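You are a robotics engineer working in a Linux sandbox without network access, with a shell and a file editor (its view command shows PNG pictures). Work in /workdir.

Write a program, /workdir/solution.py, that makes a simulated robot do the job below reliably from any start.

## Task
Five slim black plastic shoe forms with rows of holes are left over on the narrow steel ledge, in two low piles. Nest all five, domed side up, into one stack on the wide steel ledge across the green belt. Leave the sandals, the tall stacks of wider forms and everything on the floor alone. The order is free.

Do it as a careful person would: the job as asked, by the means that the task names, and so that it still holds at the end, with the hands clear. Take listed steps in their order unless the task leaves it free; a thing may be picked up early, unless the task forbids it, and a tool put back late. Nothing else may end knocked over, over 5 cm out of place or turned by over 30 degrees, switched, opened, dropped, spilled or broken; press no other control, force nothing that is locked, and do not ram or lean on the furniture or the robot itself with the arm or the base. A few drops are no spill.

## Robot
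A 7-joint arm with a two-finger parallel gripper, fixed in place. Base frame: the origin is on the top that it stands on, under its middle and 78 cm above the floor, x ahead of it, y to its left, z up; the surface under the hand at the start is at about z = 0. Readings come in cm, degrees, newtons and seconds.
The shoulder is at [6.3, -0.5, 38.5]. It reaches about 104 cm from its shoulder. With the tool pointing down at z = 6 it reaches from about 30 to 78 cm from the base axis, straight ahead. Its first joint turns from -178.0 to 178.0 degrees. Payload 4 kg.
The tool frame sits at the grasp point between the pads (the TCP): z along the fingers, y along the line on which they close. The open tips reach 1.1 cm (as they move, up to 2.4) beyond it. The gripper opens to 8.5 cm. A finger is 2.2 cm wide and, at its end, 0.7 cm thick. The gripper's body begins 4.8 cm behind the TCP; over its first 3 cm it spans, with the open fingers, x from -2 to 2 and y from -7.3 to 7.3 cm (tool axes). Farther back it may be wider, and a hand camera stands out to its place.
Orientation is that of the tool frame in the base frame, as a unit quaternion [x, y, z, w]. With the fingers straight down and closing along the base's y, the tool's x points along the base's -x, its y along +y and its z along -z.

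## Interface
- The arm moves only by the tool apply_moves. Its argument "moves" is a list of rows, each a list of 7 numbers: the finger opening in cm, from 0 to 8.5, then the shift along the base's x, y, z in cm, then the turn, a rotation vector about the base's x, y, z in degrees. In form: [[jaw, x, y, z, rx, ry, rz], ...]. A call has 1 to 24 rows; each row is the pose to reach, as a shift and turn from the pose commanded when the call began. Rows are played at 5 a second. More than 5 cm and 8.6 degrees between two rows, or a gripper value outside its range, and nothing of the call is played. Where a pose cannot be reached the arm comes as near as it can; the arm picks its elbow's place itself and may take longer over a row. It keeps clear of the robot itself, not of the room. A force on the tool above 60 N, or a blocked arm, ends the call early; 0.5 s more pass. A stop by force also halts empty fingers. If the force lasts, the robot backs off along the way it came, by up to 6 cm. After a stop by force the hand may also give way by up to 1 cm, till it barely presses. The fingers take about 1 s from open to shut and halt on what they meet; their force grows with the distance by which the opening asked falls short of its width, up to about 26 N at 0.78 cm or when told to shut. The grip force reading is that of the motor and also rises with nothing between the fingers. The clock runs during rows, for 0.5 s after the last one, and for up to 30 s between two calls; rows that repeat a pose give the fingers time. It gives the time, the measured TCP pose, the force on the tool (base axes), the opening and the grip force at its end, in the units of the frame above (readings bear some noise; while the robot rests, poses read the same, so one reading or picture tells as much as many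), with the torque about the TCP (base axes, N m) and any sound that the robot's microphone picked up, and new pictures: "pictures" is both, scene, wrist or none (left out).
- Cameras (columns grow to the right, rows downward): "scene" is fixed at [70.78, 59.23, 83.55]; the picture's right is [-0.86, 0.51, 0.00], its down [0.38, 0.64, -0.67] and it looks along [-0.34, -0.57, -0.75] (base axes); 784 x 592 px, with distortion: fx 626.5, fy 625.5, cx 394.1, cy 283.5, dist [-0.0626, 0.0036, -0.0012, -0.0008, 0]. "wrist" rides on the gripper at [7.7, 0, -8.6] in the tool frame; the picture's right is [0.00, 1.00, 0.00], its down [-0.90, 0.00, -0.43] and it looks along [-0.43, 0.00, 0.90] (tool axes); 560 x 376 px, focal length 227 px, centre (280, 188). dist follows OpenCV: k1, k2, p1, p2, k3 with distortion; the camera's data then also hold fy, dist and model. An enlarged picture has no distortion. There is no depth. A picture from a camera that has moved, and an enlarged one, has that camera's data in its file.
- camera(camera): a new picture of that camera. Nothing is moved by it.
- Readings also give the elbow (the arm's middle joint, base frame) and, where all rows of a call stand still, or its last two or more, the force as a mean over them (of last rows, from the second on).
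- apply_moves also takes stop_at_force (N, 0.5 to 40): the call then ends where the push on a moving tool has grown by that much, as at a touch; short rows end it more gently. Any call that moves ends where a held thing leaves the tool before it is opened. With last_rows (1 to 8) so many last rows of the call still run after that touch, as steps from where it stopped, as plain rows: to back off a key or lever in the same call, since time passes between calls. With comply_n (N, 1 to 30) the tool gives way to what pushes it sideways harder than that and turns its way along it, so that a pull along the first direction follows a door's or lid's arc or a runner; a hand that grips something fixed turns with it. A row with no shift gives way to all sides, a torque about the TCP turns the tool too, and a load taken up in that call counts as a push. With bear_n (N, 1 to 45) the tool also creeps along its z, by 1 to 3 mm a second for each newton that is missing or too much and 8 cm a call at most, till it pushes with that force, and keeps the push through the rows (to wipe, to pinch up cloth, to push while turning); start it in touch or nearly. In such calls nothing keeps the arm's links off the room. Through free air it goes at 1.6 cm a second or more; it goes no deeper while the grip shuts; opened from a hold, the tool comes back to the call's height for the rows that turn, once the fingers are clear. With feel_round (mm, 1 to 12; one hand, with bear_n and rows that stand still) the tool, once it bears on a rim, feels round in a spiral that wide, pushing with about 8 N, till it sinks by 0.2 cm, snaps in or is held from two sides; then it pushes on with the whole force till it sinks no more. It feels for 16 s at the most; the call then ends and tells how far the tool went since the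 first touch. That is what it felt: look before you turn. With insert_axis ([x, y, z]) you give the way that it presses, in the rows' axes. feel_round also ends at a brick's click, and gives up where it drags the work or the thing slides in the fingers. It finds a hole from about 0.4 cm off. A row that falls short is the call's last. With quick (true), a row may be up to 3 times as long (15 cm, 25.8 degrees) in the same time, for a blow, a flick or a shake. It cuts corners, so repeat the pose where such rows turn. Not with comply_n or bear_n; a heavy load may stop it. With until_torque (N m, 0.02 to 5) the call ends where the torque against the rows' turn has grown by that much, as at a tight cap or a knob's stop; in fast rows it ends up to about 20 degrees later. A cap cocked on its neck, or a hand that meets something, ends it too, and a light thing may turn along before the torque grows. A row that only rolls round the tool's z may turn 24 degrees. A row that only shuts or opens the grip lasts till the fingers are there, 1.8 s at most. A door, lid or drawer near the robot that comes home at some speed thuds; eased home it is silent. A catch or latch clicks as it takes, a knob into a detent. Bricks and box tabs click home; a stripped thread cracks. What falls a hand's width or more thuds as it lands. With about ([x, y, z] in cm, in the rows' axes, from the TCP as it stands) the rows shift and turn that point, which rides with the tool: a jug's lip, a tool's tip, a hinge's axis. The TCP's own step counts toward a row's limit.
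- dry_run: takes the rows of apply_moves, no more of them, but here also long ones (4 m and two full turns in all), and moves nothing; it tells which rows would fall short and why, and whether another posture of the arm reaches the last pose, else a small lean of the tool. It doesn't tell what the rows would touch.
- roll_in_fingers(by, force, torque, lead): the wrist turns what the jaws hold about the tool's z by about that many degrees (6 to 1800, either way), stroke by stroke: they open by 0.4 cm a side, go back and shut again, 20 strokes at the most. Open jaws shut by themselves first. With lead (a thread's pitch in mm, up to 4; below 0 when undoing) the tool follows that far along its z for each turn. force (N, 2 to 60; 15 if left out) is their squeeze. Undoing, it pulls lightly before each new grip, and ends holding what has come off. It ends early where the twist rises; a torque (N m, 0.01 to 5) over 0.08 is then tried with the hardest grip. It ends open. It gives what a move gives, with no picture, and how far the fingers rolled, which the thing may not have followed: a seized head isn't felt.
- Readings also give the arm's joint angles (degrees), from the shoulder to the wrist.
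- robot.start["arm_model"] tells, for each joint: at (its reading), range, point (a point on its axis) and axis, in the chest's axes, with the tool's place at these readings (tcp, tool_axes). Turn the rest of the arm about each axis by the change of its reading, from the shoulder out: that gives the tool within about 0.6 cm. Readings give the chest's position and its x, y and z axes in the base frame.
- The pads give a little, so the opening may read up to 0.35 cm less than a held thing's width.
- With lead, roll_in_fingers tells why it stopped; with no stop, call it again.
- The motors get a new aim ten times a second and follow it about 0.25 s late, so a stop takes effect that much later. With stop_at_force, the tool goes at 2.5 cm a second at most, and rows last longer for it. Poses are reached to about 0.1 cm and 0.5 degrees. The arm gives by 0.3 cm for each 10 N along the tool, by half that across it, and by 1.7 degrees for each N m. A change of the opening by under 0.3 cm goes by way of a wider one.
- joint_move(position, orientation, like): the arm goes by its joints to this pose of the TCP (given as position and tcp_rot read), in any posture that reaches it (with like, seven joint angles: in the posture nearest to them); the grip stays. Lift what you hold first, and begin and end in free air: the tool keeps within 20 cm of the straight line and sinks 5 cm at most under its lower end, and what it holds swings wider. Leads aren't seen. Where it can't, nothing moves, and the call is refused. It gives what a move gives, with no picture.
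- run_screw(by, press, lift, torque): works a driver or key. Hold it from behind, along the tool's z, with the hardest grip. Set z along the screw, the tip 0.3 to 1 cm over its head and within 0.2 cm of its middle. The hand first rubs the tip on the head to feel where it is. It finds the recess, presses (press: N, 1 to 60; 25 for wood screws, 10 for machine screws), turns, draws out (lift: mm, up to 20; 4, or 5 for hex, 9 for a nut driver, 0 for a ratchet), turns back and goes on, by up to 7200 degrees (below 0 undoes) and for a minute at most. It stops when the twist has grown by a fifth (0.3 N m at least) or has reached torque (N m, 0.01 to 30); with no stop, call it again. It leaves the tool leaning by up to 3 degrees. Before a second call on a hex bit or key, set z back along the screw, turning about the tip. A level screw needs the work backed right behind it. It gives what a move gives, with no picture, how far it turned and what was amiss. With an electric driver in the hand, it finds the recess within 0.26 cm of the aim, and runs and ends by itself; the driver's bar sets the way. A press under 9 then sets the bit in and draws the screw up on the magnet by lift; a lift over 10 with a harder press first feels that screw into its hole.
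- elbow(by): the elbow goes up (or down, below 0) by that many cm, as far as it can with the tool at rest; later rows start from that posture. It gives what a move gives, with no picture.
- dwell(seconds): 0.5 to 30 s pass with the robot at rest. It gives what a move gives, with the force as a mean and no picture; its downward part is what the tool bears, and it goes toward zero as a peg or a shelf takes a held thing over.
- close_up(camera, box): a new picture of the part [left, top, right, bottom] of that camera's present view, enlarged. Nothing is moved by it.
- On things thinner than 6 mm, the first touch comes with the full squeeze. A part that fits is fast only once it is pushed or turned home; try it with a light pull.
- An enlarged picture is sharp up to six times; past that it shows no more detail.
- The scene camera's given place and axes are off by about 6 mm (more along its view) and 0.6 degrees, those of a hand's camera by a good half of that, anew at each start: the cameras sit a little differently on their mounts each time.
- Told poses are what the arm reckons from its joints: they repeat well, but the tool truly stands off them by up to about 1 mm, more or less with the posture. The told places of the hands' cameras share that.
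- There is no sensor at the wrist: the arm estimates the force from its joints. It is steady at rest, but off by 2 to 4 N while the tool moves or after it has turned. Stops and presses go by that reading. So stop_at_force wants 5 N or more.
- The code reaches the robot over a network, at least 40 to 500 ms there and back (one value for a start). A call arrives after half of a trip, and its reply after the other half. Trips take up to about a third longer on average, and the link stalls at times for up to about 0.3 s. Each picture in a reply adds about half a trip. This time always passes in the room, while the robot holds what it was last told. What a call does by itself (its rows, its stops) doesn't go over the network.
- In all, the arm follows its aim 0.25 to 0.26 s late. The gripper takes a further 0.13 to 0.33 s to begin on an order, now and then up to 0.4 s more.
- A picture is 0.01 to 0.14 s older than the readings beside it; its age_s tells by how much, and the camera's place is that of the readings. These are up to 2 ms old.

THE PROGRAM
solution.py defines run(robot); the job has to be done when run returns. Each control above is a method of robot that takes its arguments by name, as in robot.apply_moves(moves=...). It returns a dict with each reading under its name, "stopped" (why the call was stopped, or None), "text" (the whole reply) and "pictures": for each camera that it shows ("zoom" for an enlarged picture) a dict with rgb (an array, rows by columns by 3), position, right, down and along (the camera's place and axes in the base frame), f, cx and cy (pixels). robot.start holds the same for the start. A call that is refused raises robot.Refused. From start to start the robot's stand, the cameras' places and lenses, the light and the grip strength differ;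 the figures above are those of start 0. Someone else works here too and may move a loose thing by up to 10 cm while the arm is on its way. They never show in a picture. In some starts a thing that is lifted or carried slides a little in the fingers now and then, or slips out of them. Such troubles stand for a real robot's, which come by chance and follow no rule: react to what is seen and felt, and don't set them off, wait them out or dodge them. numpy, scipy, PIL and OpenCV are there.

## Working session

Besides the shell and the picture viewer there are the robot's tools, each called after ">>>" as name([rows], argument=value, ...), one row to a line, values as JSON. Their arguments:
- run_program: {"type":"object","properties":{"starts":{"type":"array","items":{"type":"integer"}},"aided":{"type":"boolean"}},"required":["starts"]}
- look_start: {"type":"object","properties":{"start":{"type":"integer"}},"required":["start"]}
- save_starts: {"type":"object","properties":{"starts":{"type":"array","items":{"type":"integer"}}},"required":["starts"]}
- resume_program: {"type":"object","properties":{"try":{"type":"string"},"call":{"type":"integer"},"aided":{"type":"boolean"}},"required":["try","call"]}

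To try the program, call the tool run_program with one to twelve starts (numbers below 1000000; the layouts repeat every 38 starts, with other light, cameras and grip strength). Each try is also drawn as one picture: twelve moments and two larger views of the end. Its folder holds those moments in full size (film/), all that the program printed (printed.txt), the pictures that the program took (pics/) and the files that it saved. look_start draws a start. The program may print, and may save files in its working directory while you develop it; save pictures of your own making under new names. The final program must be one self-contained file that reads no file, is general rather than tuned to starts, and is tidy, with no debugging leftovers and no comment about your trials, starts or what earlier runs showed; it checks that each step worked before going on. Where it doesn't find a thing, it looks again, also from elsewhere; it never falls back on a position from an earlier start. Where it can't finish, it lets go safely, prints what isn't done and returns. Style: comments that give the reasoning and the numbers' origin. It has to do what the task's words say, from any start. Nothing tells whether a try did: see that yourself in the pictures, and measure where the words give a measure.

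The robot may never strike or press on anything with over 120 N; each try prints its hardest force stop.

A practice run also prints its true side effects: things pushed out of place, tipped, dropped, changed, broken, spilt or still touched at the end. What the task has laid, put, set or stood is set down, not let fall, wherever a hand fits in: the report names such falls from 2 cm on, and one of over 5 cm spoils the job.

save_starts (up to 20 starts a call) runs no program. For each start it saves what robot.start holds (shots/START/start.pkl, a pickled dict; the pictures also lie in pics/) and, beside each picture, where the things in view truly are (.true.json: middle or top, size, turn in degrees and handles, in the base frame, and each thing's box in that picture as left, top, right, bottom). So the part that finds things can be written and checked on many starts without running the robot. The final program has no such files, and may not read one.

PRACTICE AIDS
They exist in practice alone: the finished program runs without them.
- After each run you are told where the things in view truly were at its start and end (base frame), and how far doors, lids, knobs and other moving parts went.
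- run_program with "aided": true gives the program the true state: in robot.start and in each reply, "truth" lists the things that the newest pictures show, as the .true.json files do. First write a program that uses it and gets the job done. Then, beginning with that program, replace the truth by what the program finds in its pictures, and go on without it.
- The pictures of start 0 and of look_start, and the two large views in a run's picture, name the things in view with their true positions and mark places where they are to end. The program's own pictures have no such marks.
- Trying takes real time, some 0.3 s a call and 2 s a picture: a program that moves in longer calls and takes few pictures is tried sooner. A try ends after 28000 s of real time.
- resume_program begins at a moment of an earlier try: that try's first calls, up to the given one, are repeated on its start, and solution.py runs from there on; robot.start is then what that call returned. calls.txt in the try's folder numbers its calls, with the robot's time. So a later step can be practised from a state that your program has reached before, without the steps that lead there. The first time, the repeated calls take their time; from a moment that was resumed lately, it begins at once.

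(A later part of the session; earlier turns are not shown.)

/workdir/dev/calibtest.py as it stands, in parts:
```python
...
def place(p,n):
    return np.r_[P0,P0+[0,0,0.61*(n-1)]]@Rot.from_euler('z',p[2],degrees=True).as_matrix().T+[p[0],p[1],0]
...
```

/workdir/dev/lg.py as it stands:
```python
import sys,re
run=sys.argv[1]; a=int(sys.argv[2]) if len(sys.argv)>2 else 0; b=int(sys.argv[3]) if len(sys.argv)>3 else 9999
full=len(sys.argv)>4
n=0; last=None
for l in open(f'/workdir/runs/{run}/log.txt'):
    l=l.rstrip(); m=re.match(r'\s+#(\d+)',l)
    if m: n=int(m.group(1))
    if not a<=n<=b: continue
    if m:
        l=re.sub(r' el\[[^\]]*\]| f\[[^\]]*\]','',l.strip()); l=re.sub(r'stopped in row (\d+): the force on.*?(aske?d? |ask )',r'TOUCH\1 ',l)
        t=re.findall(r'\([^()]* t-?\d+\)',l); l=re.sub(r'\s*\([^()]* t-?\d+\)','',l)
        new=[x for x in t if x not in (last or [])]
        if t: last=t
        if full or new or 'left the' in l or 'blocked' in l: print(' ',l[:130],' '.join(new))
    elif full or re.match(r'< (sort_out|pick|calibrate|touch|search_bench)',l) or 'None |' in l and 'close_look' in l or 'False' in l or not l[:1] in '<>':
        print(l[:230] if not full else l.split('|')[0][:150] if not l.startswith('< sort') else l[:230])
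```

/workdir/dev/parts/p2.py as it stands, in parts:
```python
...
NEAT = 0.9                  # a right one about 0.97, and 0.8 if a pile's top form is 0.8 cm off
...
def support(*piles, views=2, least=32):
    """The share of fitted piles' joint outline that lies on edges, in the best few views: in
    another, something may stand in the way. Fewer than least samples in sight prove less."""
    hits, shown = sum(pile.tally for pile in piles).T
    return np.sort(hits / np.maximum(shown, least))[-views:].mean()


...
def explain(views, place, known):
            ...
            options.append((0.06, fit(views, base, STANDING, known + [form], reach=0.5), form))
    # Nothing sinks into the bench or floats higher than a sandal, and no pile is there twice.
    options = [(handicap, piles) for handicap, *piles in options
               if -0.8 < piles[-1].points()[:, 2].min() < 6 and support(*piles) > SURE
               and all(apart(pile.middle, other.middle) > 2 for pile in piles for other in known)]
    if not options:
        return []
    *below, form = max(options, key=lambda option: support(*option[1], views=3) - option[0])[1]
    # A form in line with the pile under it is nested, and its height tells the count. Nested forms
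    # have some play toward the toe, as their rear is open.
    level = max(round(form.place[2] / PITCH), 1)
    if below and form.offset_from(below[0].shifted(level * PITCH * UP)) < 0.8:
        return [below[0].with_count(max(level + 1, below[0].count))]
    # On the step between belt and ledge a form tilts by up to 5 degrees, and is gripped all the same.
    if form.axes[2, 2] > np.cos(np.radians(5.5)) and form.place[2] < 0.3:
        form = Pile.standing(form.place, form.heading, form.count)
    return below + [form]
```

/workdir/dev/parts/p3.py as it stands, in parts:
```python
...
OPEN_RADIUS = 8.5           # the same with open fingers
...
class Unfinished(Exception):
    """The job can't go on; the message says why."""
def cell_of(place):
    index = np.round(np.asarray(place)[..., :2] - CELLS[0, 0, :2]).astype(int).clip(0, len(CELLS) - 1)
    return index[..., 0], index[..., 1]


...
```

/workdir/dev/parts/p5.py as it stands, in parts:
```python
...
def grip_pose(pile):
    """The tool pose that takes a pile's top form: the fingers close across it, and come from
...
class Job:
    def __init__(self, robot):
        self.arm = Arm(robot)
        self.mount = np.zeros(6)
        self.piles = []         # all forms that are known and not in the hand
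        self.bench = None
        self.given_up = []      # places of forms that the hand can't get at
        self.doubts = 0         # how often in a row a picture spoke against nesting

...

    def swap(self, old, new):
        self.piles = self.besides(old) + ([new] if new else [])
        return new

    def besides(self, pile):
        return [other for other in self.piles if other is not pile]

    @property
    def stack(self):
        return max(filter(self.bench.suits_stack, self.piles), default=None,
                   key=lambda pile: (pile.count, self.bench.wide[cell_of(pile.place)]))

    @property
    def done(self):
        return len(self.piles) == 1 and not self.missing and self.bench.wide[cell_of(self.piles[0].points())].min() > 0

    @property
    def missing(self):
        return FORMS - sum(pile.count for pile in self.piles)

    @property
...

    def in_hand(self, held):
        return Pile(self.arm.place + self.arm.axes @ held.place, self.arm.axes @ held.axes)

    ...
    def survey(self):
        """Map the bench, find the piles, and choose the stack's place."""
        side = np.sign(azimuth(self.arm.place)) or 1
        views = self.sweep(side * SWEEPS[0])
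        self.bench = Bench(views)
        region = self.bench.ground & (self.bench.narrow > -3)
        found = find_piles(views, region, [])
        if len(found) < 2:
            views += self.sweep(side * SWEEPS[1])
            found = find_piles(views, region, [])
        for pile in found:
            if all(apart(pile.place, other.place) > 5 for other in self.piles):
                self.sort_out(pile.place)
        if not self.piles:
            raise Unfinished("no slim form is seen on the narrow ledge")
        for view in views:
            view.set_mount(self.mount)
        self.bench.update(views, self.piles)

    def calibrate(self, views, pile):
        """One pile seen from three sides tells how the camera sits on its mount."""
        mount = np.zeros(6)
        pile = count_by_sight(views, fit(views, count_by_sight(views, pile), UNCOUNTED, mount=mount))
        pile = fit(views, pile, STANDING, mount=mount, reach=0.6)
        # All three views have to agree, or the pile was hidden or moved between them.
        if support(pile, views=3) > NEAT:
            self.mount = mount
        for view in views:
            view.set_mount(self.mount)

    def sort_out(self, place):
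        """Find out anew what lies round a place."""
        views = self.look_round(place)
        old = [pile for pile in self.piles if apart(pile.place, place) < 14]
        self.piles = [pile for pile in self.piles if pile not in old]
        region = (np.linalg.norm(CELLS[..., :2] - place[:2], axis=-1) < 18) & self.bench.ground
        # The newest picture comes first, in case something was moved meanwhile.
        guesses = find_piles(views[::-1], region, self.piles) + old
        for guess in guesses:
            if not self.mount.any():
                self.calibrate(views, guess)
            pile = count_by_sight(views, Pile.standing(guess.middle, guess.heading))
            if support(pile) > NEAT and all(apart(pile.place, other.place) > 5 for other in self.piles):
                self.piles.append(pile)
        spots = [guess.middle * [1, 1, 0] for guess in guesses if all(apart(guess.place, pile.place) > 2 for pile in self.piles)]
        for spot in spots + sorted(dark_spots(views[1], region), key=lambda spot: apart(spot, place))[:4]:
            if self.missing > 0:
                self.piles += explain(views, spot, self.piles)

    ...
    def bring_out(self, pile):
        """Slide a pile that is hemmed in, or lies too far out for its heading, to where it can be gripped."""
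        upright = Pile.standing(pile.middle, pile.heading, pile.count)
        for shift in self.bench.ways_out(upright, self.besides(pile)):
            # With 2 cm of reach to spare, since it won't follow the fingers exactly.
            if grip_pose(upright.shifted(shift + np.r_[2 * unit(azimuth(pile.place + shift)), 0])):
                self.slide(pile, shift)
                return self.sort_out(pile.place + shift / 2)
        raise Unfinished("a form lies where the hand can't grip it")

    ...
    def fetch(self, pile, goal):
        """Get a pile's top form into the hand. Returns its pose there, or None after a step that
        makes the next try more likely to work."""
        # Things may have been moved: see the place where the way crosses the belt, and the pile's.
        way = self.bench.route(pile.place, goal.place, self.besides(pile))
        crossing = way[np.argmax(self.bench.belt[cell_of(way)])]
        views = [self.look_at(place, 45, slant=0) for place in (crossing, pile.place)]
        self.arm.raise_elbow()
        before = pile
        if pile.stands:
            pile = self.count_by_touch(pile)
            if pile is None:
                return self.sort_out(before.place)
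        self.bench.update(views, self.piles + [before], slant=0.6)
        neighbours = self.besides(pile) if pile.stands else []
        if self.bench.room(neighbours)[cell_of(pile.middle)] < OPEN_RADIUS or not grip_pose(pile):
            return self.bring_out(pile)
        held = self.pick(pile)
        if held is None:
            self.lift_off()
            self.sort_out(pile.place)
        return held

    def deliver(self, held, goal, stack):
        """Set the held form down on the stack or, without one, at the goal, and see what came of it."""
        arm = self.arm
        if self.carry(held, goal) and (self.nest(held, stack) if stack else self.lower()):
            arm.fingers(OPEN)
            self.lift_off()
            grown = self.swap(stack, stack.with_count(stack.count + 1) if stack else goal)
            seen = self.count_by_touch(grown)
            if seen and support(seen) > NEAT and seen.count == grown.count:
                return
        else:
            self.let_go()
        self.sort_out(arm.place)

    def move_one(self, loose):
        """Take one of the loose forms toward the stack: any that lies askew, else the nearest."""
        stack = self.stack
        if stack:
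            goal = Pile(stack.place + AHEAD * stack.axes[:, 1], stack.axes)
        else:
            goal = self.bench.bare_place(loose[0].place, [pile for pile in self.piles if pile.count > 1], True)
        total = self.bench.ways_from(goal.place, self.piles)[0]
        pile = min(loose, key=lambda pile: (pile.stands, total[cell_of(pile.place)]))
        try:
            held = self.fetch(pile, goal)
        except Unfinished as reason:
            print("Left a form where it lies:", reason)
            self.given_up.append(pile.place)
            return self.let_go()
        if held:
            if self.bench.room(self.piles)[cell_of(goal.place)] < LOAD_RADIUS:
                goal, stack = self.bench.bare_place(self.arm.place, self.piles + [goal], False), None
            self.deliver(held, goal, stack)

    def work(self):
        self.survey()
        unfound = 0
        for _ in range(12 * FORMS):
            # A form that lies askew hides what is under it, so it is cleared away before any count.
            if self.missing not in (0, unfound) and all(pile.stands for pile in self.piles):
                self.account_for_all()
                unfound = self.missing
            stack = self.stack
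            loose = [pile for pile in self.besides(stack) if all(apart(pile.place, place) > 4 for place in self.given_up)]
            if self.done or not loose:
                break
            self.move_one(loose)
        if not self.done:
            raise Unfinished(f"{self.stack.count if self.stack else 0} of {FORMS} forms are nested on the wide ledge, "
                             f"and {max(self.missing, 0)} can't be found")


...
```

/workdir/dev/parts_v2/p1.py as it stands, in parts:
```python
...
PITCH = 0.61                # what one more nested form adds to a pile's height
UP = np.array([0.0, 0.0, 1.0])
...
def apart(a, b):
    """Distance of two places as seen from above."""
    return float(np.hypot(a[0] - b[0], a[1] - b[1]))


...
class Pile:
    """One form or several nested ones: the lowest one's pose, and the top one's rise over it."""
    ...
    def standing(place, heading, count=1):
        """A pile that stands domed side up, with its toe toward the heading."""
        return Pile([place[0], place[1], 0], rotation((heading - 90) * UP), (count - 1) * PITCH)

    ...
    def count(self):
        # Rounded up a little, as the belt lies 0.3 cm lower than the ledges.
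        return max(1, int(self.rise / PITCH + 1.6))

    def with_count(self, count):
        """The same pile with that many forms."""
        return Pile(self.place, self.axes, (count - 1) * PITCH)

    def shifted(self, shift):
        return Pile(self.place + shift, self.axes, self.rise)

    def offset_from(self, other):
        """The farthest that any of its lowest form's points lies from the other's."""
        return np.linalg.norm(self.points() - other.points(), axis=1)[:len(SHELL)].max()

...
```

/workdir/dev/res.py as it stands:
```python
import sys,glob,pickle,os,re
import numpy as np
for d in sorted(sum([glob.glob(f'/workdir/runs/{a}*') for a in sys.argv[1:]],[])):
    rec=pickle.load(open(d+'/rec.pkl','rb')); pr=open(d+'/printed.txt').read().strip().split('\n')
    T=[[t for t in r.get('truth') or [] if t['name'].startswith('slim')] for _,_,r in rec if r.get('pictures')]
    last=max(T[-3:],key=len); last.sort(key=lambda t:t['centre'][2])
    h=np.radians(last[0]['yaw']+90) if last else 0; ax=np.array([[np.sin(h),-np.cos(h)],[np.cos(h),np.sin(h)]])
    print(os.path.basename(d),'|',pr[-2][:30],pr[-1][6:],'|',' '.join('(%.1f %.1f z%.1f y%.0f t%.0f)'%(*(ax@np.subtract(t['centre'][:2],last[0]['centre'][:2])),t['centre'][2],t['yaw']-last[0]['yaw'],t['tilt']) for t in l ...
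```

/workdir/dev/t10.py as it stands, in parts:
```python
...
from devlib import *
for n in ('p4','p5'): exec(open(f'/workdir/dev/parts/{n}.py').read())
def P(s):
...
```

>>> run_program(starts=[24,25,26,27,28,29], aided=true)

```text
start 24: the program ran to its end; ended at 601 s after 207 calls; force stops 0; side effects: none; picture: runs/018_start24/film.png
truly, at the start (base frame, cm): slim shoe form middle [74.1, -1.7, 3.6], turned 33.0 degrees; slim shoe form middle [74.1, -1.7, 2.9], turned 33.0 degrees; slim shoe form middle [74.0, -1.7, 2.3], turned 33.0 degrees; slim shoe form middle [60.1, -18.5, 3.0], turned 92.0 degrees; slim shoe form middle [60.0, -18.5, 2.3], turned 92.0 degrees; wide shoe form middle [47.1, -28.8, 14.0], turned 46.0 degrees; wide shoe form middle [47.1, -28.8, 13.4], turned 46.0 degrees; wide shoe form middle [40.8, -36.4, 13.4], turned 45.0 degrees; wide shoe form middle [47.2, -28.9, 12.8], turned 46.0 degrees; wide shoe form middle [40.8, -36.5, 12.8], turned 45.0 degrees; wide shoe form middle [47.2, -28.9, 12.2], turned 46.0 degrees; wide shoe form middle [40.9, -36.5, 12.2], turned 45.0 degrees; wide shoe form middle [47.3, -29.0, 11.6], turned 46.0 degrees; wide shoe form middle [41.0, -36.6, 11.6], turned 45.0 degrees; wide shoe form middle [47.4, -29.1, 11.0], turned 46.0 degrees; wide shoe form middle [41.0, -36.6, 11.1], turned 45.0 degrees
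truly, at the end (base frame, cm): slim shoe form middle [43.6, 46.9, 2.9], turned 140.0 degrees; slim shoe form middle [43.6, 46.9, 3.5], turned 140.0 degrees; slim shoe form middle [43.6, 46.9, 4.1], turned 140.0 degrees; slim shoe form middle [43.6, 46.9, 2.3], turned 140.0 degrees; slim shoe form middle [43.6, 46.9, 4.7], turned 140.0 degrees; sandal strap middle [64.6, 22.4, 5.7], turned to -0.0 degrees (shut 0.0, open 125.0); sandal strap middle [54.7, 14.1, 5.7], turned to -0.0 degrees (shut 0.0, open 125.0); sandal middle [65.3, 20.5, 3.5], turned 28.0 degrees; sandal middle [56.3, 12.9, 3.5], turned 43.0 degrees
truly, parts that move: sandal strap turns from 0 (shut) to 125 (open) degrees: -0 at the start, -0 to -0 on the way, -0 at the end; sandal strap turns from 0 (shut) to 125 (open) degrees: -0 at the start, -0 to -0 on the way, -0 at the end; sandal strap turns from 0 (shut) to 125 (open) degrees: -0 at the start, -0 to -0 on the way, -0 at the end; sandal strap turns from 0 (shut) to 125 (open) degrees: -0 at the start, -0 to -0 on the way, -0 at the end; sandal strap turns from 0 (shut) to 125 (open) degrees: -0 at the start, -0 to -0 on the way, -0 at the end; sandal strap turns from 0 (shut) to 125 (open) degrees: -0 at the start, -0 to -0 on the way, -0 at the end; sandal strap turns from 0 (shut) to 125 (open) degrees: -0 at the start, -0 to -0 on the way, -0 at the end
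Done: five forms are nested on the wide ledge.
calls 207 {'sort_out': 4, 'pick': 5, 'account_for_all': 2, 'slide': 1} lost 0

start 25: the program ran to its end; ended at 910 s after 305 calls; force stops 0; side effects: none; picture: runs/018_start25/film.png
truly, at the start (base frame, cm): slim shoe form middle [42.6, 40.6, 3.6], turned -147.0 degrees; slim shoe form middle [42.6, 40.6, 2.9], turned -147.0 degrees; slim shoe form middle [42.6, 40.5, 2.3], turned -147.0 degrees; slim shoe form middle [56.6, 57.4, 3.0], turned -88.0 degrees; slim shoe form middle [56.6, 57.4, 2.3], turned -88.0 degrees
truly, at the end (base frame, cm): slim shoe form middle [65.2, -9.8, 2.3], turned 84.0 degrees; slim shoe form middle [64.8, -9.8, 2.9], turned 84.0 degrees; slim shoe form middle [64.8, -9.8, 3.5], turned 84.0 degrees; slim shoe form middle [64.8, -9.8, 4.1], turned 84.0 degrees; slim shoe form middle [64.8, -9.8, 4.7], turned 84.0 degrees; sandal strap middle [52.1, 16.5, 5.7], turned to -0.0 degrees (shut 0.0, open 125.0); sandal middle [51.3, 18.4, 3.5], turned -152.0 degrees; sandal strap middle [32.3, -5.2, 5.7], turned to -0.0 degrees (shut 0.0, open 125.0); sandal strap middle [61.9, 24.8, 5.7], turned to -0.0 degrees (shut 0.0, open 125.0); sandal middle [30.6, -4.2, 3.5], turned -131.0 degrees; sandal middle [60.4, 26.0, 3.5], turned -137.0 degrees; emergency stop middle [44.8, -44.9, 10.0], slid to 0.0 (shut 0.0, open 0.8); sandal strap middle [23.2, -13.7, 5.7], turned to -0.0 degrees (shut 0.0, open 125.0); sandal middle [22.0, -12.1, 3.5], turned -138.0 degrees
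truly, parts that move: sandal strap turns from 0 (shut) to 125 (open) degrees: -0 at the start, -0 to -0 on the way, -0 at the end; sandal strap turns from 0 (shut) to 125 (open) degrees: -0 at the start, -0 to -0 on the way, -0 at the end; emergency stop slides from 0 (shut) to 8 (open) mm: 0 at the start, 0 to 0 on the way, 0 at the end; direction switch turns from 0 (shut) to 90 (open) degrees: 0 at the start, 0 to 0 on the way, 0 at the end; speed dial turns from 0 (shut) to 100 (open) degrees: 50 at the start, 50 to 50 on the way, 50 at the end; stop button slides from 0 (shut) to 5 (open) mm: -0 at the start, -0 to -0 on the way, -0 at the end; main switch turns from 0 (shut) to 90 (open) degrees: 90 at the start, 90 to 90 on the way, 90 at the end; sandal strap turns from 0 (shut) to 125 (open) degrees: -0 at the start, -0 to -0 on the way, -0 at the end
Done: five forms are nested on the wide ledge.
calls 305 {'sort_out': 11, 'pick': 9, 'let_go': 4, 'slide': 3} lost 2

start 26: the program ran to its end; ended at 518 s after 206 calls; force stops 0; side effects: none; picture: runs/018_start26/film.png
truly, at the start (base frame, cm): slim shoe form middle [77.6, 1.8, 3.6], turned 33.0 degrees; slim shoe form middle [77.6, 1.9, 2.9], turned 33.0 degrees; slim shoe form middle [77.6, 1.9, 2.3], turned 33.0 degrees; slim shoe form middle [63.6, -14.9, 3.0], turned 92.0 degrees; slim shoe form middle [63.6, -14.9, 2.3], turned 92.0 degrees; sandal strap middle [45.5, 2.1, 5.7], turned to -0.0 degrees (shut 0.0, open 125.0); sandal strap middle [58.3, 17.7, 5.7], turned to -0.0 degrees (shut 0.0, open 125.0); sandal middle [47.1, 0.9, 3.5], turned 43.0 degrees; sandal strap middle [38.9, -6.1, 5.7], turned to -0.0 degrees (shut 0.0, open 125.0); sandal middle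 [59.8, 16.4, 3.5], turned 43.0 degrees; sandal middle [39.5, -7.9, 3.5], turned 26.0 degrees; sandal strap middle [68.2, 25.9, 5.7], turned to -0.0 degrees (shut 0.0, open 125.0); wide shoe form middle [50.6, -25.2, 14.0], turned 46.0 degrees; wide shoe form middle [50.7, -25.3, 13.4], turned 46.0 degrees; wide shoe form middle [50.7, -25.4, 12.8], turned 46.0 degrees; wide shoe form middle [50.8, -25.4, 12.2], turned 46.0 degrees
truly, at the end (base frame, cm): slim shoe form middle [43.9, 47.1, 2.9], turned 143.0 degrees; wide steel ledge top [8.8, 12.4, 0.0], turned 45.0 degrees; slim shoe form middle [43.8, 47.0, 3.5], turned 143.0 degrees; slim shoe form middle [43.8, 47.1, 4.1], turned 143.0 degrees; slim shoe form middle [43.9, 47.1, 2.3], turned 143.0 degrees; slim shoe form middle [43.8, 47.1, 4.7], turned 143.0 degrees; sandal strap middle [68.2, 25.9, 5.7], turned to -0.0 degrees (shut 0.0, open 125.0); sandal strap middle [58.3, 17.7, 5.7], turned to -0.0 degrees (shut 0.0, open 125.0); sandal middle [68.9, 24.1, 3.5], turned 28.0 degrees; sandal middle [59.8, 16.4, 3.5], turned 43.0 degrees; sandal strap middle [87.9, 47.7, 5.7], turned to -0.0 degrees (shut 0.0, open 125.0)
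truly, parts that move: sandal strap turns from 0 (shut) to 125 (open) degrees: -0 at the start, -0 to -0 on the way, -0 at the end; sandal strap turns from 0 (shut) to 125 (open) degrees: -0 at the start, -0 to -0 on the way, -0 at the end; sandal strap turns from 0 (shut) to 125 (open) degrees: -0 at the start, -0 to -0 on the way, -0 at the end; sandal strap turns from 0 (shut) to 125 (open) degrees: -0 at the start, -0 to -0 on the way, -0 at the end; sandal strap turns from 0 (shut) to 125 (open) degrees: -0 at the start, -0 to -0 on the way, -0 at the end; sandal strap turns from 0 (shut) to 125 (open) degrees: -0 at the start, -0 to -0 on the way, -0 at the end; sandal strap turns from 0 (shut) to 125 (open) degrees: -0 at the start, -0 to -0 on the way, -0 at the end
Done: five forms are nested on the wide ledge.
calls 206 {'sort_out': 5, 'pick': 5, 'slide': 3} lost 0

start 27: the program ran to its end; ended at 653 s after 249 calls; force stops 0; side effects: none; picture: runs/018_start27/film.png
truly, at the start (base frame, cm): slim shoe form middle [74.1, -1.7, 3.6], turned 33.0 degrees; wide steel ledge top [5.3, 8.8, 0.0], turned 45.0 degrees; slim shoe form middle [74.1, -1.7, 2.9], turned 33.0 degrees; slim shoe form middle [74.0, -1.7, 2.3], turned 33.0 degrees; slim shoe form middle [60.1, -18.5, 3.0], turned 92.0 degrees; slim shoe form middle [60.0, -18.5, 2.3], turned 92.0 degrees; sandal strap middle [54.7, 14.1, 5.7], turned to -0.0 degrees (shut 0.0, open 125.0); sandal strap middle [64.6, 22.4, 5.7], turned to -0.0 degrees (shut 0.0, open 125.0); sandal middle [56.3, 12.9, 3.5], turned 43.0 degrees; sandal middle [65.3, 20.5, 3.5], turned 28.0 degrees; sandal strap middle [42.0, -1.4, 5.7], turned to -0.0 degrees (shut 0.0, open 125.0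); sandal middle [43.5, -2.6, 3.5], turned 43.0 degrees
truly, at the end (base frame, cm): slim shoe form middle [45.0, 48.4, 2.3], turned 137.0 degrees; wide steel ledge top [5.3, 8.8, 0.0], turned 45.0 degrees; slim shoe form middle [44.7, 48.1, 2.9], turned 137.0 degrees; slim shoe form middle [44.6, 48.0, 3.4], turned 137.0 degrees; slim shoe form middle [44.7, 48.1, 4.1], turned 137.0 degrees; slim shoe form middle [44.7, 48.1, 4.7], turned 137.0 degrees
truly, parts that move: sandal strap turns from 0 (shut) to 125 (open) degrees: -0 at the start, -0 to -0 on the way, -0 at the end; sandal strap turns from 0 (shut) to 125 (open) degrees: -0 at the start, -0 to -0 on the way, -0 at the end; sandal strap turns from 0 (shut) to 125 (open) degrees: -0 at the start, -0 to -0 on the way, -0 at the end; sandal strap turns from 0 (shut) to 125 (open) degrees: -0 at the start, -0 to -0 on the way, -0 at the end; sandal strap turns from 0 (shut) to 125 (open) degrees: -0 at the start, -0 to -0 on the way, -0 at the end; sandal strap turns from 0 (shut) to 125 (open) degrees: -0 at the start, -0 to -0 on the way, -0 at the end; sandal strap turns from 0 (shut) to 125 (open) degrees: -0 at the start, -0 to -0 on the way, -0 at the end
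Done: five forms are nested on the wide ledge.
calls 249 {'sort_out': 10, 'pick': 8, 'let_go': 2, 'slide': 1} lost 2

start 28: the program ran to its end; ended at 390 s after 156 calls; force stops 0; side effects: none; picture: runs/018_start28/film.png
truly, at the start (base frame, cm): slim shoe form middle [42.6, 40.6, 3.6], turned -147.0 degrees; slim shoe form middle [42.6, 40.6, 2.9], turned -147.0 degrees; slim shoe form middle [42.6, 40.5, 2.3], turned -147.0 degrees; slim shoe form middle [56.6, 57.3, 3.0], turned -88.0 degrees; slim shoe form middle [56.6, 57.3, 2.3], turned -88.0 degrees
truly, at the end (base frame, cm): slim shoe form middle [62.0, -23.2, 2.3], turned 67.0 degrees; slim shoe form middle [61.9, -23.2, 2.9], turned 67.0 degrees; slim shoe form middle [61.9, -23.2, 3.5], turned 67.0 degrees; slim shoe form middle [62.0, -23.2, 4.1], turned 67.0 degrees; slim shoe form middle [62.0, -23.2, 4.7], turned 67.0 degrees; direction switch middle [37.8, -41.8, 8.5], turned to 0.0 degrees (shut 0.0, open 90.0); sandal strap middle [32.3, -5.2, 5.7], turned to -0.0 degrees (shut 0.0, open 125.0); sandal middle [30.6, -4.2, 3.5], turned -131.0 degrees; sandal strap middle [23.1, -13.7, 5.7], turned to -0.0 degrees (shut 0.0, open 125.0); sandal strap middle [52.1, 16.5, 5.7], turned to -0.0 degrees (shut 0.0, open 125.0); sandal middle [22.0, -12.1, 3.5], turned -138.0 degrees; sandal middle [51.3, 18.4, 3.5], turned -152.0 degrees
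truly, parts that move: sandal strap turns from 0 (shut) to 125 (open) degrees: -0 at the start, -0 to -0 on the way, -0 at the end; emergency stop slides from 0 (shut) to 8 (open) mm: 0 at the start, 0 to 0 on the way, 0 at the end; direction switch turns from 0 (shut) to 90 (open) degrees: 0 at the start, 0 to 0 on the way, 0 at the end; speed dial turns from 0 (shut) to 100 (open) degrees: 50 at the start, 50 to 50 on the way, 50 at the end; stop button slides from 0 (shut) to 5 (open) mm: -0 at the start, -0 to -0 on the way, -0 at the end; main switch turns from 0 (shut) to 90 (open) degrees: 90 at the start, 90 to 90 on the way, 90 at the end; sandal strap turns from 0 (shut) to 125 (open) degrees: -0 at the start, -0 to -0 on the way, -0 at the end; sandal strap turns from 0 (shut) to 125 (open) degrees: -0 at the start, -0 to -0 on the way, -0 at the end
Done: five forms are nested on the wide ledge.
calls 156 {'sort_out': 2, 'pick': 5} lost 0

start 29: the program ran to its end; ended at 382 s after 153 calls; force stops 0; side effects: none; picture: runs/018_start29/film.png
truly, at the start (base frame, cm): slim shoe form middle [77.6, 1.8, 3.6], turned 33.0 degrees; wide steel ledge top [8.8, 12.4, 0.0], turned 45.0 degrees; slim shoe form middle [77.6, 1.9, 2.9], turned 33.0 degrees; slim shoe form middle [77.6, 1.9, 2.3], turned 33.0 degrees; slim shoe form middle [63.6, -14.9, 3.0], turned 92.0 degrees; slim shoe form middle [63.6, -14.9, 2.3], turned 92.0 degrees; sandal strap middle [58.3, 17.7, 5.7], turned to -0.0 degrees (shut 0.0, open 125.0); sandal strap middle [45.5, 2.1, 5.7], turned to -0.0 degrees (shut 0.0, open 125.0); sandal middle [59.8, 16.4, 3.5], turned 43.0 degrees; sandal strap middle [68.2, 25.9, 5.7], turned to -0.0 degrees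 (shut 0.0, open 125.0); sandal middle [47.1, 0.9, 3.5], turned 43.0 degrees; sandal middle [68.9, 24.1, 3.5], turned 28.0 degrees; sandal strap middle [38.9, -6.1, 5.7], turned to -0.0 degrees (shut 0.0, open 125.0)
truly, at the end (base frame, cm): slim shoe form middle [43.4, 47.3, 2.3], turned 141.0 degrees; wide steel ledge top [8.8, 12.4, 0.0], turned 45.0 degrees; slim shoe form middle [43.3, 47.2, 2.9], turned 141.0 degrees; slim shoe form middle [43.3, 47.2, 3.5], turned 141.0 degrees; slim shoe form middle [43.4, 47.2, 4.1], turned 141.0 degrees; slim shoe form middle [43.4, 47.2, 4.7], turned 141.0 degrees; sandal strap middle [68.2, 25.9, 5.7], turned to -0.0 degrees (shut 0.0, open 125.0); sandal strap middle [58.3, 17.7, 5.7], turned to -0.0 degrees (shut 0.0, open 125.0); sandal middle [68.9, 24.1, 3.5], turned 28.0 degrees; sandal middle [59.8, 16.4, 3.5], turned 43.0 degrees
truly, parts that move: sandal strap turns from 0 (shut) to 125 (open) degrees: -0 at the start, -0 to -0 on the way, -0 at the end; sandal strap turns from 0 (shut) to 125 (open) degrees: -0 at the start, -0 to -0 on the way, -0 at the end; sandal strap turns from 0 (shut) to 125 (open) degrees: -0 at the start, -0 to -0 on the way, -0 at the end; sandal strap turns from 0 (shut) to 125 (open) degrees: -0 at the start, -0 to -0 on the way, -0 at the end; sandal strap turns from 0 (shut) to 125 (open) degrees: -0 at the start, -0 to -0 on the way, -0 at the end; sandal strap turns from 0 (shut) to 125 (open) degrees: -0 at the start, -0 to -0 on the way, -0 at the end; sandal strap turns from 0 (shut) to 125 (open) degrees: -0 at the start, -0 to -0 on the way, -0 at the end; direction switch turns from 0 (shut) to 90 (open) degrees: 0 at the start, 0 to 0 on the way, 0 at the end
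Done: five forms are nested on the wide ledge.
calls 153 {'sort_out': 2, 'pick': 5} lost 0
```

```bash
cd /workdir; python3 dev/t7.py 018 | cut -c1-170; python3 dev/res.py 018 | cut -c1-260
```

```text
01824 84 T w7.45 aim (0.05 -0.31 0.73) t1 st 0.0 -> -0.1 (0.06 -0.08 0.60 t0) f 0.7
01824 135 T w7.40 aim (0.07 0.03 0.66) t0 st 0.0 0.0 -> 0.0 0.1 (0.08 0.06 0.60 t0) f 1.5
01824 165 T w7.33 aim (0.08 -0.36 0.67) t0 st -0.1 -0.1 0.0 -> -0.3 -0.2 -0.2 (0.11 -0.30 0.60 t0) f -0.5
01824 195 T w7.33 aim (-0.04 -0.35 0.65) t0 st 0.0 0.0 0.0 0.0 -> -0.2 -0.1 -0.1 -0.3 (-0.03 -0.28 0.70 t0) f 1.6
01825 55 T w7.16 aim (0.51 -0.29 1.01) t10 st 0.0 -> -0.3 (-0.02 0.10 0.60 t0) f 0.7
01825 169 T w7.31 aim (0.04 -0.67 0.59) t0 st -0.4 0.0 -> -1.0 -0.6 (-0.04 -0.61 0.60 t0) f 1.4
01825 240 T w7.37 aim (0.12 -0.71 0.58) t1 st -0.5 0.0 0.0 -> -1.0 -0.6 -0.7 (0.07 -0.70 0.60 t0) f 2.6
01825 293 T w7.13 aim (0.01 -0.44 0.61) t1 st -0.3 0.1 0.1 0.0 -> -0.7 -0.3 -0.3 -0.4 (0.03 -0.40 0.60 t0) f 3.7
01826 47 T w7.44 aim (0.08 -0.51 0.70) t2 st 0.0 -> -0.4 (-0.07 -0.42 0.60 t0) f 4.1
01826 75 T w7.44 aim (0.04 -0.25 0.74) t2 st 0.0 0.0 -> -0.4 -0.3 (-0.03 -0.28 0.60 t0) f 2.1
01826 105 T w7.28 aim (0.10 -0.44 0.82) t0 st 0.0 0.0 0.0 -> -0.4 -0.3 -0.4 (0.04 -0.22 0.60 t0) f 0.1
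01826 194 T w7.28 aim (0.02 -0.44 0.77) t0 st -0.1 0.0 -0.1 0.0 -> -0.3 -0.2 -0.3 -0.4 (0.03 -0.36 0.70 t0) f 0.6
01827 53 T w7.12 aim (-0.53 -0.13 1.16) t11 st 0.0 -> -0.1 (0.11 0.34 0.60 t0) f -0.3
01827 86 T w6.91 aim (0.24 -0.55 0.85) t6 st -0.4 0.0 -> -0.8 -0.4 (0.00 0.00 0.50 t1) f 0.2
01827 148 T w7.25 aim (-0.21 -0.90 0.70) t3 st -0.5 0.0 -> -1.2 -0.8 (-0.05 -0.71 0.60 t0) f 0.8
01827 180 T w7.44 aim (-0.13 -0.79 0.99) t1 st -0.6 -0.1 0.0 -> -1.1 -0.6 -0.6 (-0.11 -0.49 0.50 t0) f 3.9
01827 234 T w7.32 aim (-0.11 -0.79 0.67) t0 st -0.6 -0.2 -0.1 0.0 -> -1.1 -0.7 -0.6 -0.7 (-0.04 -0.71 0.70 t0) f 0.5
01828 55 T w7.40 aim (0.04 -0.19 0.75) t0 st 0.0 -> -0.1 (-0.05 -0.13 0.60 t0) f 0.0
01828 84 T w7.28 aim (0.08 -0.27 0.66) t0 st 0.0 0.0 -> -0.2 -0.1 (0.08 -0.18 0.60 t0) f 0.7
01828 113 T w7.40 aim (0.09 -0.43 0.63) t0 st -0.1 0.0 0.0 -> -0.3 -0.2 -0.3 (0.03 -0.32 0.60 t0) f 1.8
01828 144 T w7.12 aim (0.04 -0.23 0.63) t0 st -0.1 0.1 0.0 0.0 -> -0.2 -0.1 -0.1 -0.1 (0.08 -0.18 0.60 t0) f 1.6
01829 53 T w7.43 aim (0.21 -0.23 0.79) t2 st 0.0 -> -0.2 (0.06 -0.08 0.60 t0) f -0.7
01829 83 T w7.31 aim (-0.00 -0.14 0.71) t0 st 0.0 0.0 -> -0.1 -0.1 (-0.01 -0.14 0.60 t0) f 1.1
01829 111 T w7.43 aim (0.04 -0.43 0.74) t0 st -0.1 0.0 0.0 -> -0.4 -0.3 -0.4 (0.03 -0.36 0.60 t0) f 1.2
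01829 141 T w7.31 aim (0.15 -0.36 0.73) t0 st -0.1 0.0 0.0 0.0 -> -0.4 -0.2 -0.2 -0.3 (0.11 -0.30 0.60 t0) f -0.2
018_start24 | Done: five forms are nested on 207 {'sort_out': 4, 'pick': 5, 'account_for_all': 2, 'slide': 1} lost 0 | (0.0 0.0 z2.3 y0 t0) (0.0 0.0 z2.9 y0 t0) (0.0 0.0 z3.5 y0 t0) (0.0 0.0 z4.1 y0 t0) (0.1 9.9 z6.8 y0 t0)
018_start25 | Done: five forms are nested on 305 {'sort_out': 11, 'pick': 9, 'let_go': 4, 'slide': 3} lost 2 | (0.0 0.0 z2.3 y0 t0) (-0.0 0.4 z2.9 y0 t0) (-0.0 0.4 z3.5 y0 t0) (-0.0 0.3 z4.1 y0 t0) (0.0 10.1 z6.5 y0 t1)
018_start26 | Done: five forms are nested on 206 {'sort_out': 5, 'pick': 5, 'slide': 3} lost 0 | (0.0 0.0 z2.3 y0 t0) (0.0 0.1 z2.9 y0 t0) (0.0 0.0 z3.5 y0 t0) (0.0 0.1 z4.1 y0 t0) (0.0 10.0 z6.8 y0 t0)
018_start27 | Done: five forms are nested on 249 {'sort_out': 10, 'pick': 8, 'let_go': 2, 'slide': 1} lost 2 | (0.0 0.0 z2.3 y0 t0) (0.0 0.4 z2.9 y0 t0) (0.0 0.6 z3.4 y0 t0) (0.0 0.4 z4.1 y0 t0) (0.0 0.4 z4.7 y0 t0)
018_start28 | Done: five forms are nested on 156 {'sort_out': 2, 'pick': 5} lost 0 | (0.0 0.0 z2.3 y0 t0) (0.0 0.2 z2.9 y0 t0) (-0.0 0.1 z3.5 y0 t0) (-0.0 0.1 z4.1 y0 t0) (0.0 10.2 z6.7 y0 t0)
018_start29 | Done: five forms are nested on 153 {'sort_out': 2, 'pick': 5} lost 0 | (0.0 0.0 z2.3 y0 t0) (0.0 0.1 z2.9 y0 t0) (0.0 0.1 z3.5 y0 t0) (0.0 0.1 z4.1 y0 t0) (-0.1 10.2 z6.8 y0 t0)
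```

```bash
cd /workdir; sed -i 's/last=max(T\[-3:\],key=len)/last=max(T[-2:][::-1],key=len)/' dev/res.py; python3 dev/lg.py 018_start24 0 135 | cut -c1-250 | head -40; echo; python3 dev/lg.py 018_start26 110 200 | cut -c1-220 | head -50
```

```text
  #1 apply22 t5.1 p[38.13, -38.28, 47.98] w8.52 J7 -5 PIC (74.1,-1.7,3.6 y33 t0) (74.1,-1.7,2.9 y33 t0) (74.0,-1.7,2.3 y33 t0) (60.1,-18.5,3.0 y92 t0) (60.0,-18.5,2.3 y92 t0)
< calibrate None | [] mount [0. 0. 0. 0. 0. 0.]
< sort_out None | [P(59.8,-18.6,0.9 h-178 t2 n1.00 s0.91)]
< calibrate None | [P(59.8,-18.6,0.9 h-178 t2 n1.00 s0.91)] mount [ 0.27 -0.13 -0.17 -0.02  0.16  0.07]
< sort_out None | [P(59.8,-18.6,0.9 h-178 t2 n1.00 s0.91) P(74.0,-1.7,0.0 h123 t0 n3.00 s1.00)]
< pick P(-1.8,0.0,1.3 h-180 t179 n1.00 s0.00) | [P(74.0,-1.7,0.0 h123 t0 n3.00 s1.00)]
  #26 apply3 t127.1 p[42.97, 45.94, 10.8] w8.52 J7 -18 PIC (43.2,46.3,2.3 y141 t0) (62.6,-7.2,2.3 y95 t0)
< touch P(43.1,46.2,0.0 h-129 t0 n1.08 s0.00) | [P(74.0,-1.7,0.0 h123 t0 n3.00 s1.00) P(43.1,46.2,0.0 h-129 t0 n1.00 s1.00)]
< touch P(74.0,-1.7,0.0 h123 t0 n3.11 s0.00) | [P(43.2,46.2,0.0 h-129 t0 n1.00 s1.00) P(74.0,-1.7,0.0 h123 t0 n3.00 s0.99)]
  #40 apply2 t156.7 p[74.03, -1.7, 12.05] w8.52 J7 -57 PIC (74.0,-1.7,2.9 y33 t0)
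< touch P(43.2,46.3,0.0 h-129 t0 n1.08 s0.00) | [P(74.0,-1.7,0.0 h123 t0 n3.00 s0.99) P(43.2,46.3,0.0 h-129 t0 n1.00 s1.00)]
  #48 apply2 t175.7 p[43.25, 46.2, 10.85] w8.52 J7 -16 PIC (43.3,46.3,2.3 y141 t0)
< sort_out None | [P(43.2,46.3,0.0 h-129 t0 n1.00 s1.00) P(62.6,-7.3,0.0 h-175 t0 n1.00 s0.98) P(74.0,-1.7,0.0 h123 t0 n3.00 s0.99)]
< touch P(74.0,-1.7,0.0 h123 t0 n3.03 s0.00) | [P(43.2,46.3,0.0 h-129 t0 n1.00 s1.00) P(62.6,-7.3,0.0 h-175 t0 n1.00 s0.98) P(74.0,-1.7,0.0 h123 t0 n3.00 s0.99)]
  #65 apply2 t230.1 p[74.09, -1.71, 12.05] w8.52 J7 -56 PIC (74.1,-1.7,3.5 y33 t0) (74.1,-1.7,2.9 y33 t0) (74.1,-1.7,2.3 y33 t0)
< touch P(74.0,-1.7,0.0 h123 t0 n3.34 s0.00) | [P(43.2,46.3,0.0 h-129 t0 n1.00 s1.00) P(62.6,-7.3,0.0 h-175 t0 n1.00 s0.98) P(74.0,-1.7,0.0 h123 t0 n3.00 s1.00)]
  #73 apply12 t247.2 p[74.91, -11.28, 22.01] w8.52 J7 -75 PIC (76.4,1.7,3.4 y33 t1) (76.6,1.3,2.9 y33 t0) (76.8,1.0,2.3 y33 t0)
< sort_out None | [P(43.2,46.3,0.0 h-129 t0 n1.00 s1.00) P(62.6,-7.3,0.0 h-175 t0 n1.00 s0.98) P(76.8,0.9,0.0 h124 t0 n1.00 s0.96) P(76.3,1.6,1.0 h123 t1 n1.00 s1.00)]
< pick P(-1.8,0.0,1.3 h180 t179 n1.00 s0.00) | [P(43.2,46.3,0.0 h-129 t0 n1.00 s1.00) P(62.6,-7.3,0.0 h-175 t0 n1.00 s0.98) P(76.8,0.9,0.0 h124 t0 n1.00 s0.96)]
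  #84 apply5 t314.9 p[38.08, 39.89, 3.91] w7.45 J7 -13 PIC (37.0,38.6,5.0 y141 t1) (76.5,1.3,2.8 y33 t0) (76.7,0.9,2.3 y33 t0)
  #90 apply3 t325.1 p[43.15, 46.3, 11.49] w8.52 J7 -9 PIC (43.3,46.4,2.9 y141 t0) (43.3,46.4,2.3 y141 t0)
< touch P(43.2,46.4,0.0 h-129 t0 n2.06 s0.00) | [P(62.6,-7.3,0.0 h-175 t0 n1.00 s0.98) P(76.8,0.9,0.0 h124 t0 n1.00 s0.96) P(43.2,46.4,0.0 h-129 t0 n2.00 s0.99)]
  #96 apply2 t336.6 p[43.18, 46.33, 11.38] w8.52 J7 -10 PIC (43.3,46.5,2.9 y141 t0) (43.4,46.5,2.3 y141 t0)
< touch P(62.5,-7.2,0.0 h-175 t0 n1.10 s0.00) | [P(76.8,0.9,0.0 h124 t0 n1.00 s0.96) P(43.3,46.4,0.0 h-129 t0 n2.00 s1.00) P(62.5,-7.2,0.0 h-175 t0 n1.00 s1.00)]
  #104 apply2 t357.0 p[62.6, -7.25, 10.74] w8.52 J7 10 PIC (62.6,-7.3,2.3 y94 t0)
< touch P(76.6,0.9,0.0 h123 t0 n2.07 s0.00) | [P(43.3,46.4,0.0 h-129 t0 n2.00 s1.00) P(62.6,-7.3,0.0 h-175 t0 n1.00 s1.00) P(76.6,0.9,0.0 h123 t0 n2.29 s0.96)]
  #111 apply2 t373.5 p[76.55, 0.89, 11.46] w8.48 J7 -54 PIC (76.4,1.2,2.9 y33 t0) (76.6,0.9,2.3 y33 t0)
< touch P(43.3,46.4,0.0 h-129 t0 n2.06 s0.00) | [P(62.6,-7.3,0.0 h-175 t0 n1.00 s1.00) P(76.5,1.0,0.0 h123 t0 n2.00 s0.85) P(43.3,46.4,0.0 h-129 t0 n2.00 s1.00)]
  #119 apply2 t392.4 p[43.27, 46.35, 11.34] w8.52 J7 -7 PIC (43.4,46.5,2.9 y141 t0)
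< touch P(76.5,0.9,0.0 h123 t0 n2.08 s0.00) | [P(62.6,-7.3,0.0 h-175 t0 n1.00 s1.00) P(43.3,46.4,0.0 h-129 t0 n2.00 s1.00) P(76.5,0.9,0.0 h123 t0 n2.00 s0.85)]
  #128 apply2 t415.7 p[76.49, 0.95, 11.43] w8.52 J7 -54 PIC (76.3,1.2,2.9 y33 t0) (76.6,0.8,2.3 y33 t0)
< pick P(-1.9,0.0,1.3 h-180 t180 n1.00 s0.00) | [P(62.6,-7.3,0.0 h-175 t0 n1.00 s1.00) P(43.3,46.4,0.0 h-129 t0 n2.00 s1.00) P(76.4,0.9,0.0 h123 t0 n1.00 s0.00)]
  #135 apply5 t437.5 p[38.25, 40.08, 4.55] w7.40 J7 -2 PIC (36.9,38.5,5.5 y141 t0) (76.5,0.8,2.3 y33 t0)

  #111 apply3 t293.1 p[43.65, 46.62, 12.62] w8.53 J7 2 PIC (43.7,46.9,2.9 y142 t0) (43.8,46.9,3.5 y142 t0) (43.7,46.8,4.1 y142 t0) (43.8,46.9,2.3 y142 t0) (63.4,-15.0,2.3 y94 t0)
< touch P(43.7,47.0,0.0 h-128 t0 n4.10 s0.00) | [P(63.7,-15.0,0.0 h-178 t0 n1.00 s0.75) P(43.7,47.0,0.0 h-128 t0 n4.00 s1.00)]
  #117 apply2 t302.7 p[43.75, 46.92, 12.64] w8.53 J7 2 PIC (43.8,47.0,3.5 y142 t0) (43.7,46.9,4.1 y142 t0) (43.8,47.0,2.3 y142 t0)
  #120 apply11 t314.3 p[63.63, -15.06, 10.81] w8.53 J7 24 PIC (58.0,-16.7,2.3 y91 t0)
  #121 apply3 t315.6 p[58.48, -16.54, 10.79] w8.53 J7 28 PIC (57.8,-16.7,2.3 y91 t0)
< touch P(57.8,-16.7,-0.0 h-179 t0 n1.08 s0.00) | [P(43.7,47.0,0.0 h-128 t0 n4.00 s1.00) P(57.8,-16.7,-0.0 h-179 t0 n1.00 s0.99)]
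  #128 apply2 t327.3 p[57.78, -16.59, 10.75] w8.53 J7 26 PIC (57.9,-16.7,2.3 y91 t0)
< touch P(57.9,-16.7,-0.0 h-179 t0 n1.49 s0.00) | [P(43.7,47.0,0.0 h-128 t0 n4.00 s1.00) P(57.9,-16.7,-0.0 h-179 t0 n1.00 s0.99)]
  #136 apply22 t347.1 p[57.93, -24.53, 21.98] w8.53 J7 -52 PIC (59.4,-11.0,2.3 y89 t0)
< sort_out None | [P(43.7,47.0,0.0 h-128 t0 n4.00 s1.00) P(59.4,-11.0,0.0 h179 t0 n1.00 s1.00)]
< touch P(59.4,-11.0,0.0 h179 t0 n1.14 s0.00) | [P(43.7,47.0,0.0 h-128 t0 n4.00 s1.00) P(59.4,-11.0,0.0 h179 t0 n1.00 s0.99)]
< touch P(59.4,-10.9,0.0 h179 t0 n1.41 s0.00) | [P(43.7,47.0,0.0 h-128 t0 n4.00 s1.00) P(59.4,-10.9,0.0 h179 t0 n1.00 s1.00)]
  #155 apply21 t395.2 p[58.79, -22.56, 21.95] w8.53 J7 -54 PIC (59.2,-12.8,2.3 y89 t0)
< sort_out None | [P(43.7,47.0,0.0 h-128 t0 n4.00 s1.00) P(59.2,-12.7,0.0 h179 t0 n1.00 s1.00)]
< touch P(59.1,-12.7,0.0 h179 t0 n1.17 s0.00) | [P(43.7,47.0,0.0 h-128 t0 n4.00 s1.00) P(59.1,-12.7,0.0 h179 t0 n1.00 s0.99)]
  #166 apply2 t425.4 p[59.11, -12.75, 10.84] w8.53 J7 18 PIC (59.2,-12.7,2.3 y89 t0)
< touch P(59.1,-12.7,0.0 h179 t0 n1.48 s0.00) | [P(43.7,47.0,0.0 h-128 t0 n4.00 s1.00) P(59.1,-12.7,0.0 h179 t0 n1.00 s0.99)]
  #174 apply21 t443.2 p[58.55, -23.36, 22.0] w8.53 J7 -54 PIC (63.2,-13.0,2.3 y73 t0)
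< sort_out None | [P(43.7,47.0,0.0 h-128 t0 n4.00 s1.00) P(63.2,-13.0,0.0 h163 t0 n1.00 s1.00)]
< touch P(63.2,-13.0,0.0 h163 t0 n1.18 s0.00) | [P(43.7,47.0,0.0 h-128 t0 n4.00 s1.00) P(63.2,-13.0,0.0 h163 t0 n1.00 s1.00)]
  #185 apply2 t473.2 p[63.17, -12.97, 10.74] w8.53 J7 0 PIC (63.3,-13.0,2.3 y73 t0)
< pick P(-1.8,0.0,1.6 h-180 t180 n1.00 s0.00) | [P(43.7,47.0,0.0 h-128 t0 n4.00 s1.00)]
  #194 apply5 t499.2 p[38.7, 40.52, 6.01] w7.28 J7 -1 PIC (37.6,39.1,6.8 y142 t0)
  #200 apply3 t508.2 p[43.69, 47.01, 13.32] w8.53 J7 0 PIC (43.8,47.1,2.9 y143 t0) (43.9,47.1,3.5 y143 t0) (43.9,47.2,4.1 y143 t0) (43.9,47.1,2.3 y143 t0) (43.9,47.2,4.8 y143 t0)
```

```bash
cd /workdir; python3 - <<'EOF'
def sub(path,old,new):
    s=open(path).read(); assert s.count(old)==1,(path,old,s.count(old)); open(path,'w').write(s.replace(old,new))
P='dev/parts/'
s=open(P+'p2.py').read()
a=s.index("    # A form in line with the pile under it is nested")
s=s[:a]+'''    level = max(round(form.place[2] / PITCH), len(below))      # how many forms fit under it
    # A form in line with the pile under it is nested; the open rear leaves it some play toward the toe.
    if below and form.offset_from(below[0].shifted(level * PITCH * UP)) < 0.8:
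        return [below[0].with_count(max(level + 1, below[0].count))]
    # A level form stands on the bench or tops a pile. On the step between belt and ledge it tilts
    # by up to 5 degrees, and is gripped all the same.
    if form.axes[2, 2] > np.cos(np.radians(5.5)) and (level == 0 or not below):
        form = Pile.standing(form.place, form.heading, form.count + level)
    return below + [form]
'''
open(P+'p2.py','w').write(s)
sub(P+'p2.py',"max(round(form.place[2] / PITCH), len(below))","max(round(form.place[2] / PITCH), 0)")
sub(P+'p2.py',"if below and form.offset_from(","if below and level and form.offset_from(")
sub(P+'p5.py','''        for pile in found:
            if all(apart(pile.place, other.place) > 5 for other in self.piles):
                self.sort_out(pile.place)
''','''        # The second round is for what was unclear before the camera was calibrated.
        for pile in found * 2:
            if not any(other.stands and apart(pile.place, other.place) < 5 for other in self.piles) or not self.tidy:
                self.sort_out(pile.place)
''')
sub(P+'p5.py','''    @property
    def rim_held(self):''','''    @property
    def tidy(self):
        return all(pile.stands for pile in self.piles)

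    @property
    def rim_held(self):''')
sub(P+'p5.py',"any(other.stands and apart(pile.place, other.place) < 5 for other in self.piles) or not self.tidy:","(self.tidy and any(apart(pile.place, other.place) < 5 for other in self.piles)):")
sub(P+'p5.py',"and all(pile.stands for pile in self.piles):\n                self.account","and self.tidy:\n                self.account")
sub(P+'p5.py',"if seen and support(seen) > NEAT and seen.count == grown.count:","if seen and support(seen) > NEAT and seen.count == grown.count and self.calibrated:")
sub(P+'p5.py',"            if not self.mount.any():\n","            if not self.calibrated:\n")
sub(P+'p5.py',"                self.mount = mount\n" if False else "            self.mount = mount\n","            self.mount, self.calibrated = mount, True\n")
sub(P+'p5.py',"        self.mount = np.zeros(6)\n","        self.mount, self.calibrated = np.zeros(6), False\n")
sub(P+'p5.py','''        neighbours = self.besides(pile) if pile.stands else []
        if self.bench.room(neighbours)[cell_of(pile.middle)] < OPEN_RADIUS or not grip_pose(pile):
            return self.bring_out(pile)
''','''        if not self.grippable(pile):
            return self.bring_out(pile)
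''')
sub(P+'p5.py','''    def in_hand(self, held):''','''    def grippable(self, pile):
        """Whether the open hand reaches a pile and fits round it. One that lies askew is higher than its neighbours."""
        room = self.bench.room(self.besides(pile) if pile.stands else [])
        return room[cell_of(pile.middle)] >= OPEN_RADIUS and grip_pose(pile) is not None

    def in_hand(self, held):''')
sub(P+'p5.py','''        pile = min(loose, key=lambda pile: (pile.stands, total[cell_of(pile.place)]))
''','''        # Sliding a pile loosens it, so of those that are hemmed in, the lowest goes first.
        pile = min(loose, key=lambda pile: (pile.stands, 0 if self.grippable(pile) else pile.count, total[cell_of(pile.place)]))
''')
sub(P+'p5.py','''        upright = Pile.standing(pile.middle, pile.heading, pile.count)
''','''        if pile.axes[2, 2] < 0.5:
            raise Unfinished("a form lies on its side or back")
        upright = Pile.standing(pile.middle, pile.heading, pile.count)
''')
EOF
sed -n '/    def move_one/,$p' dev/parts/p5.py
```

```text
    def move_one(self, loose):
        """Take one of the loose forms toward the stack: any that lies askew, else the nearest."""
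        stack = self.stack
        if stack:
            goal = Pile(stack.place + AHEAD * stack.axes[:, 1], stack.axes)
        else:
            goal = self.bench.bare_place(loose[0].place, [pile for pile in self.piles if pile.count > 1], True)
        total = self.bench.ways_from(goal.place, self.piles)[0]
        # Sliding a pile loosens it, so of those that are hemmed in, the lowest goes first.
        pile = min(loose, key=lambda pile: (pile.stands, 0 if self.grippable(pile) else pile.count, total[cell_of(pile.place)]))
        try:
            held = self.fetch(pile, goal)
        except Unfinished as reason:
            print("Left a form where it lies:", reason)
            self.given_up.append(pile.place)
            return self.let_go()
        if held:
            if self.bench.room(self.piles)[cell_of(goal.place)] < LOAD_RADIUS:
                goal, stack = self.bench.bare_place(self.arm.place, self.piles + [goal], False), None
            self.deliver(held, goal, stack)

    def work(self):
        self.survey()
        unfound = 0
        for _ in range(12 * FORMS):
            # A form that lies askew hides what is under it, so it is cleared away before any count.
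            if self.missing not in (0, unfound) and self.tidy:
                self.account_for_all()
                unfound = self.missing
            stack = self.stack
            loose = [pile for pile in self.besides(stack) if all(apart(pile.place, place) > 4 for place in self.given_up)]
            if self.done or not loose:
                break
            self.move_one(loose)
        if not self.done:
            raise Unfinished(f"{self.stack.count if self.stack else 0} of {FORMS} forms are nested on the wide ledge, "
                             f"and {max(self.missing, 0)} can't be found")


def run(robot):
    job = Job(robot)
    try:
        job.work()
        print("Done: five forms are nested on the wide ledge.")
    except Unfinished as reason:
        print("Not done:", reason)
        with suppress(Unfinished):
            job.let_go()
```

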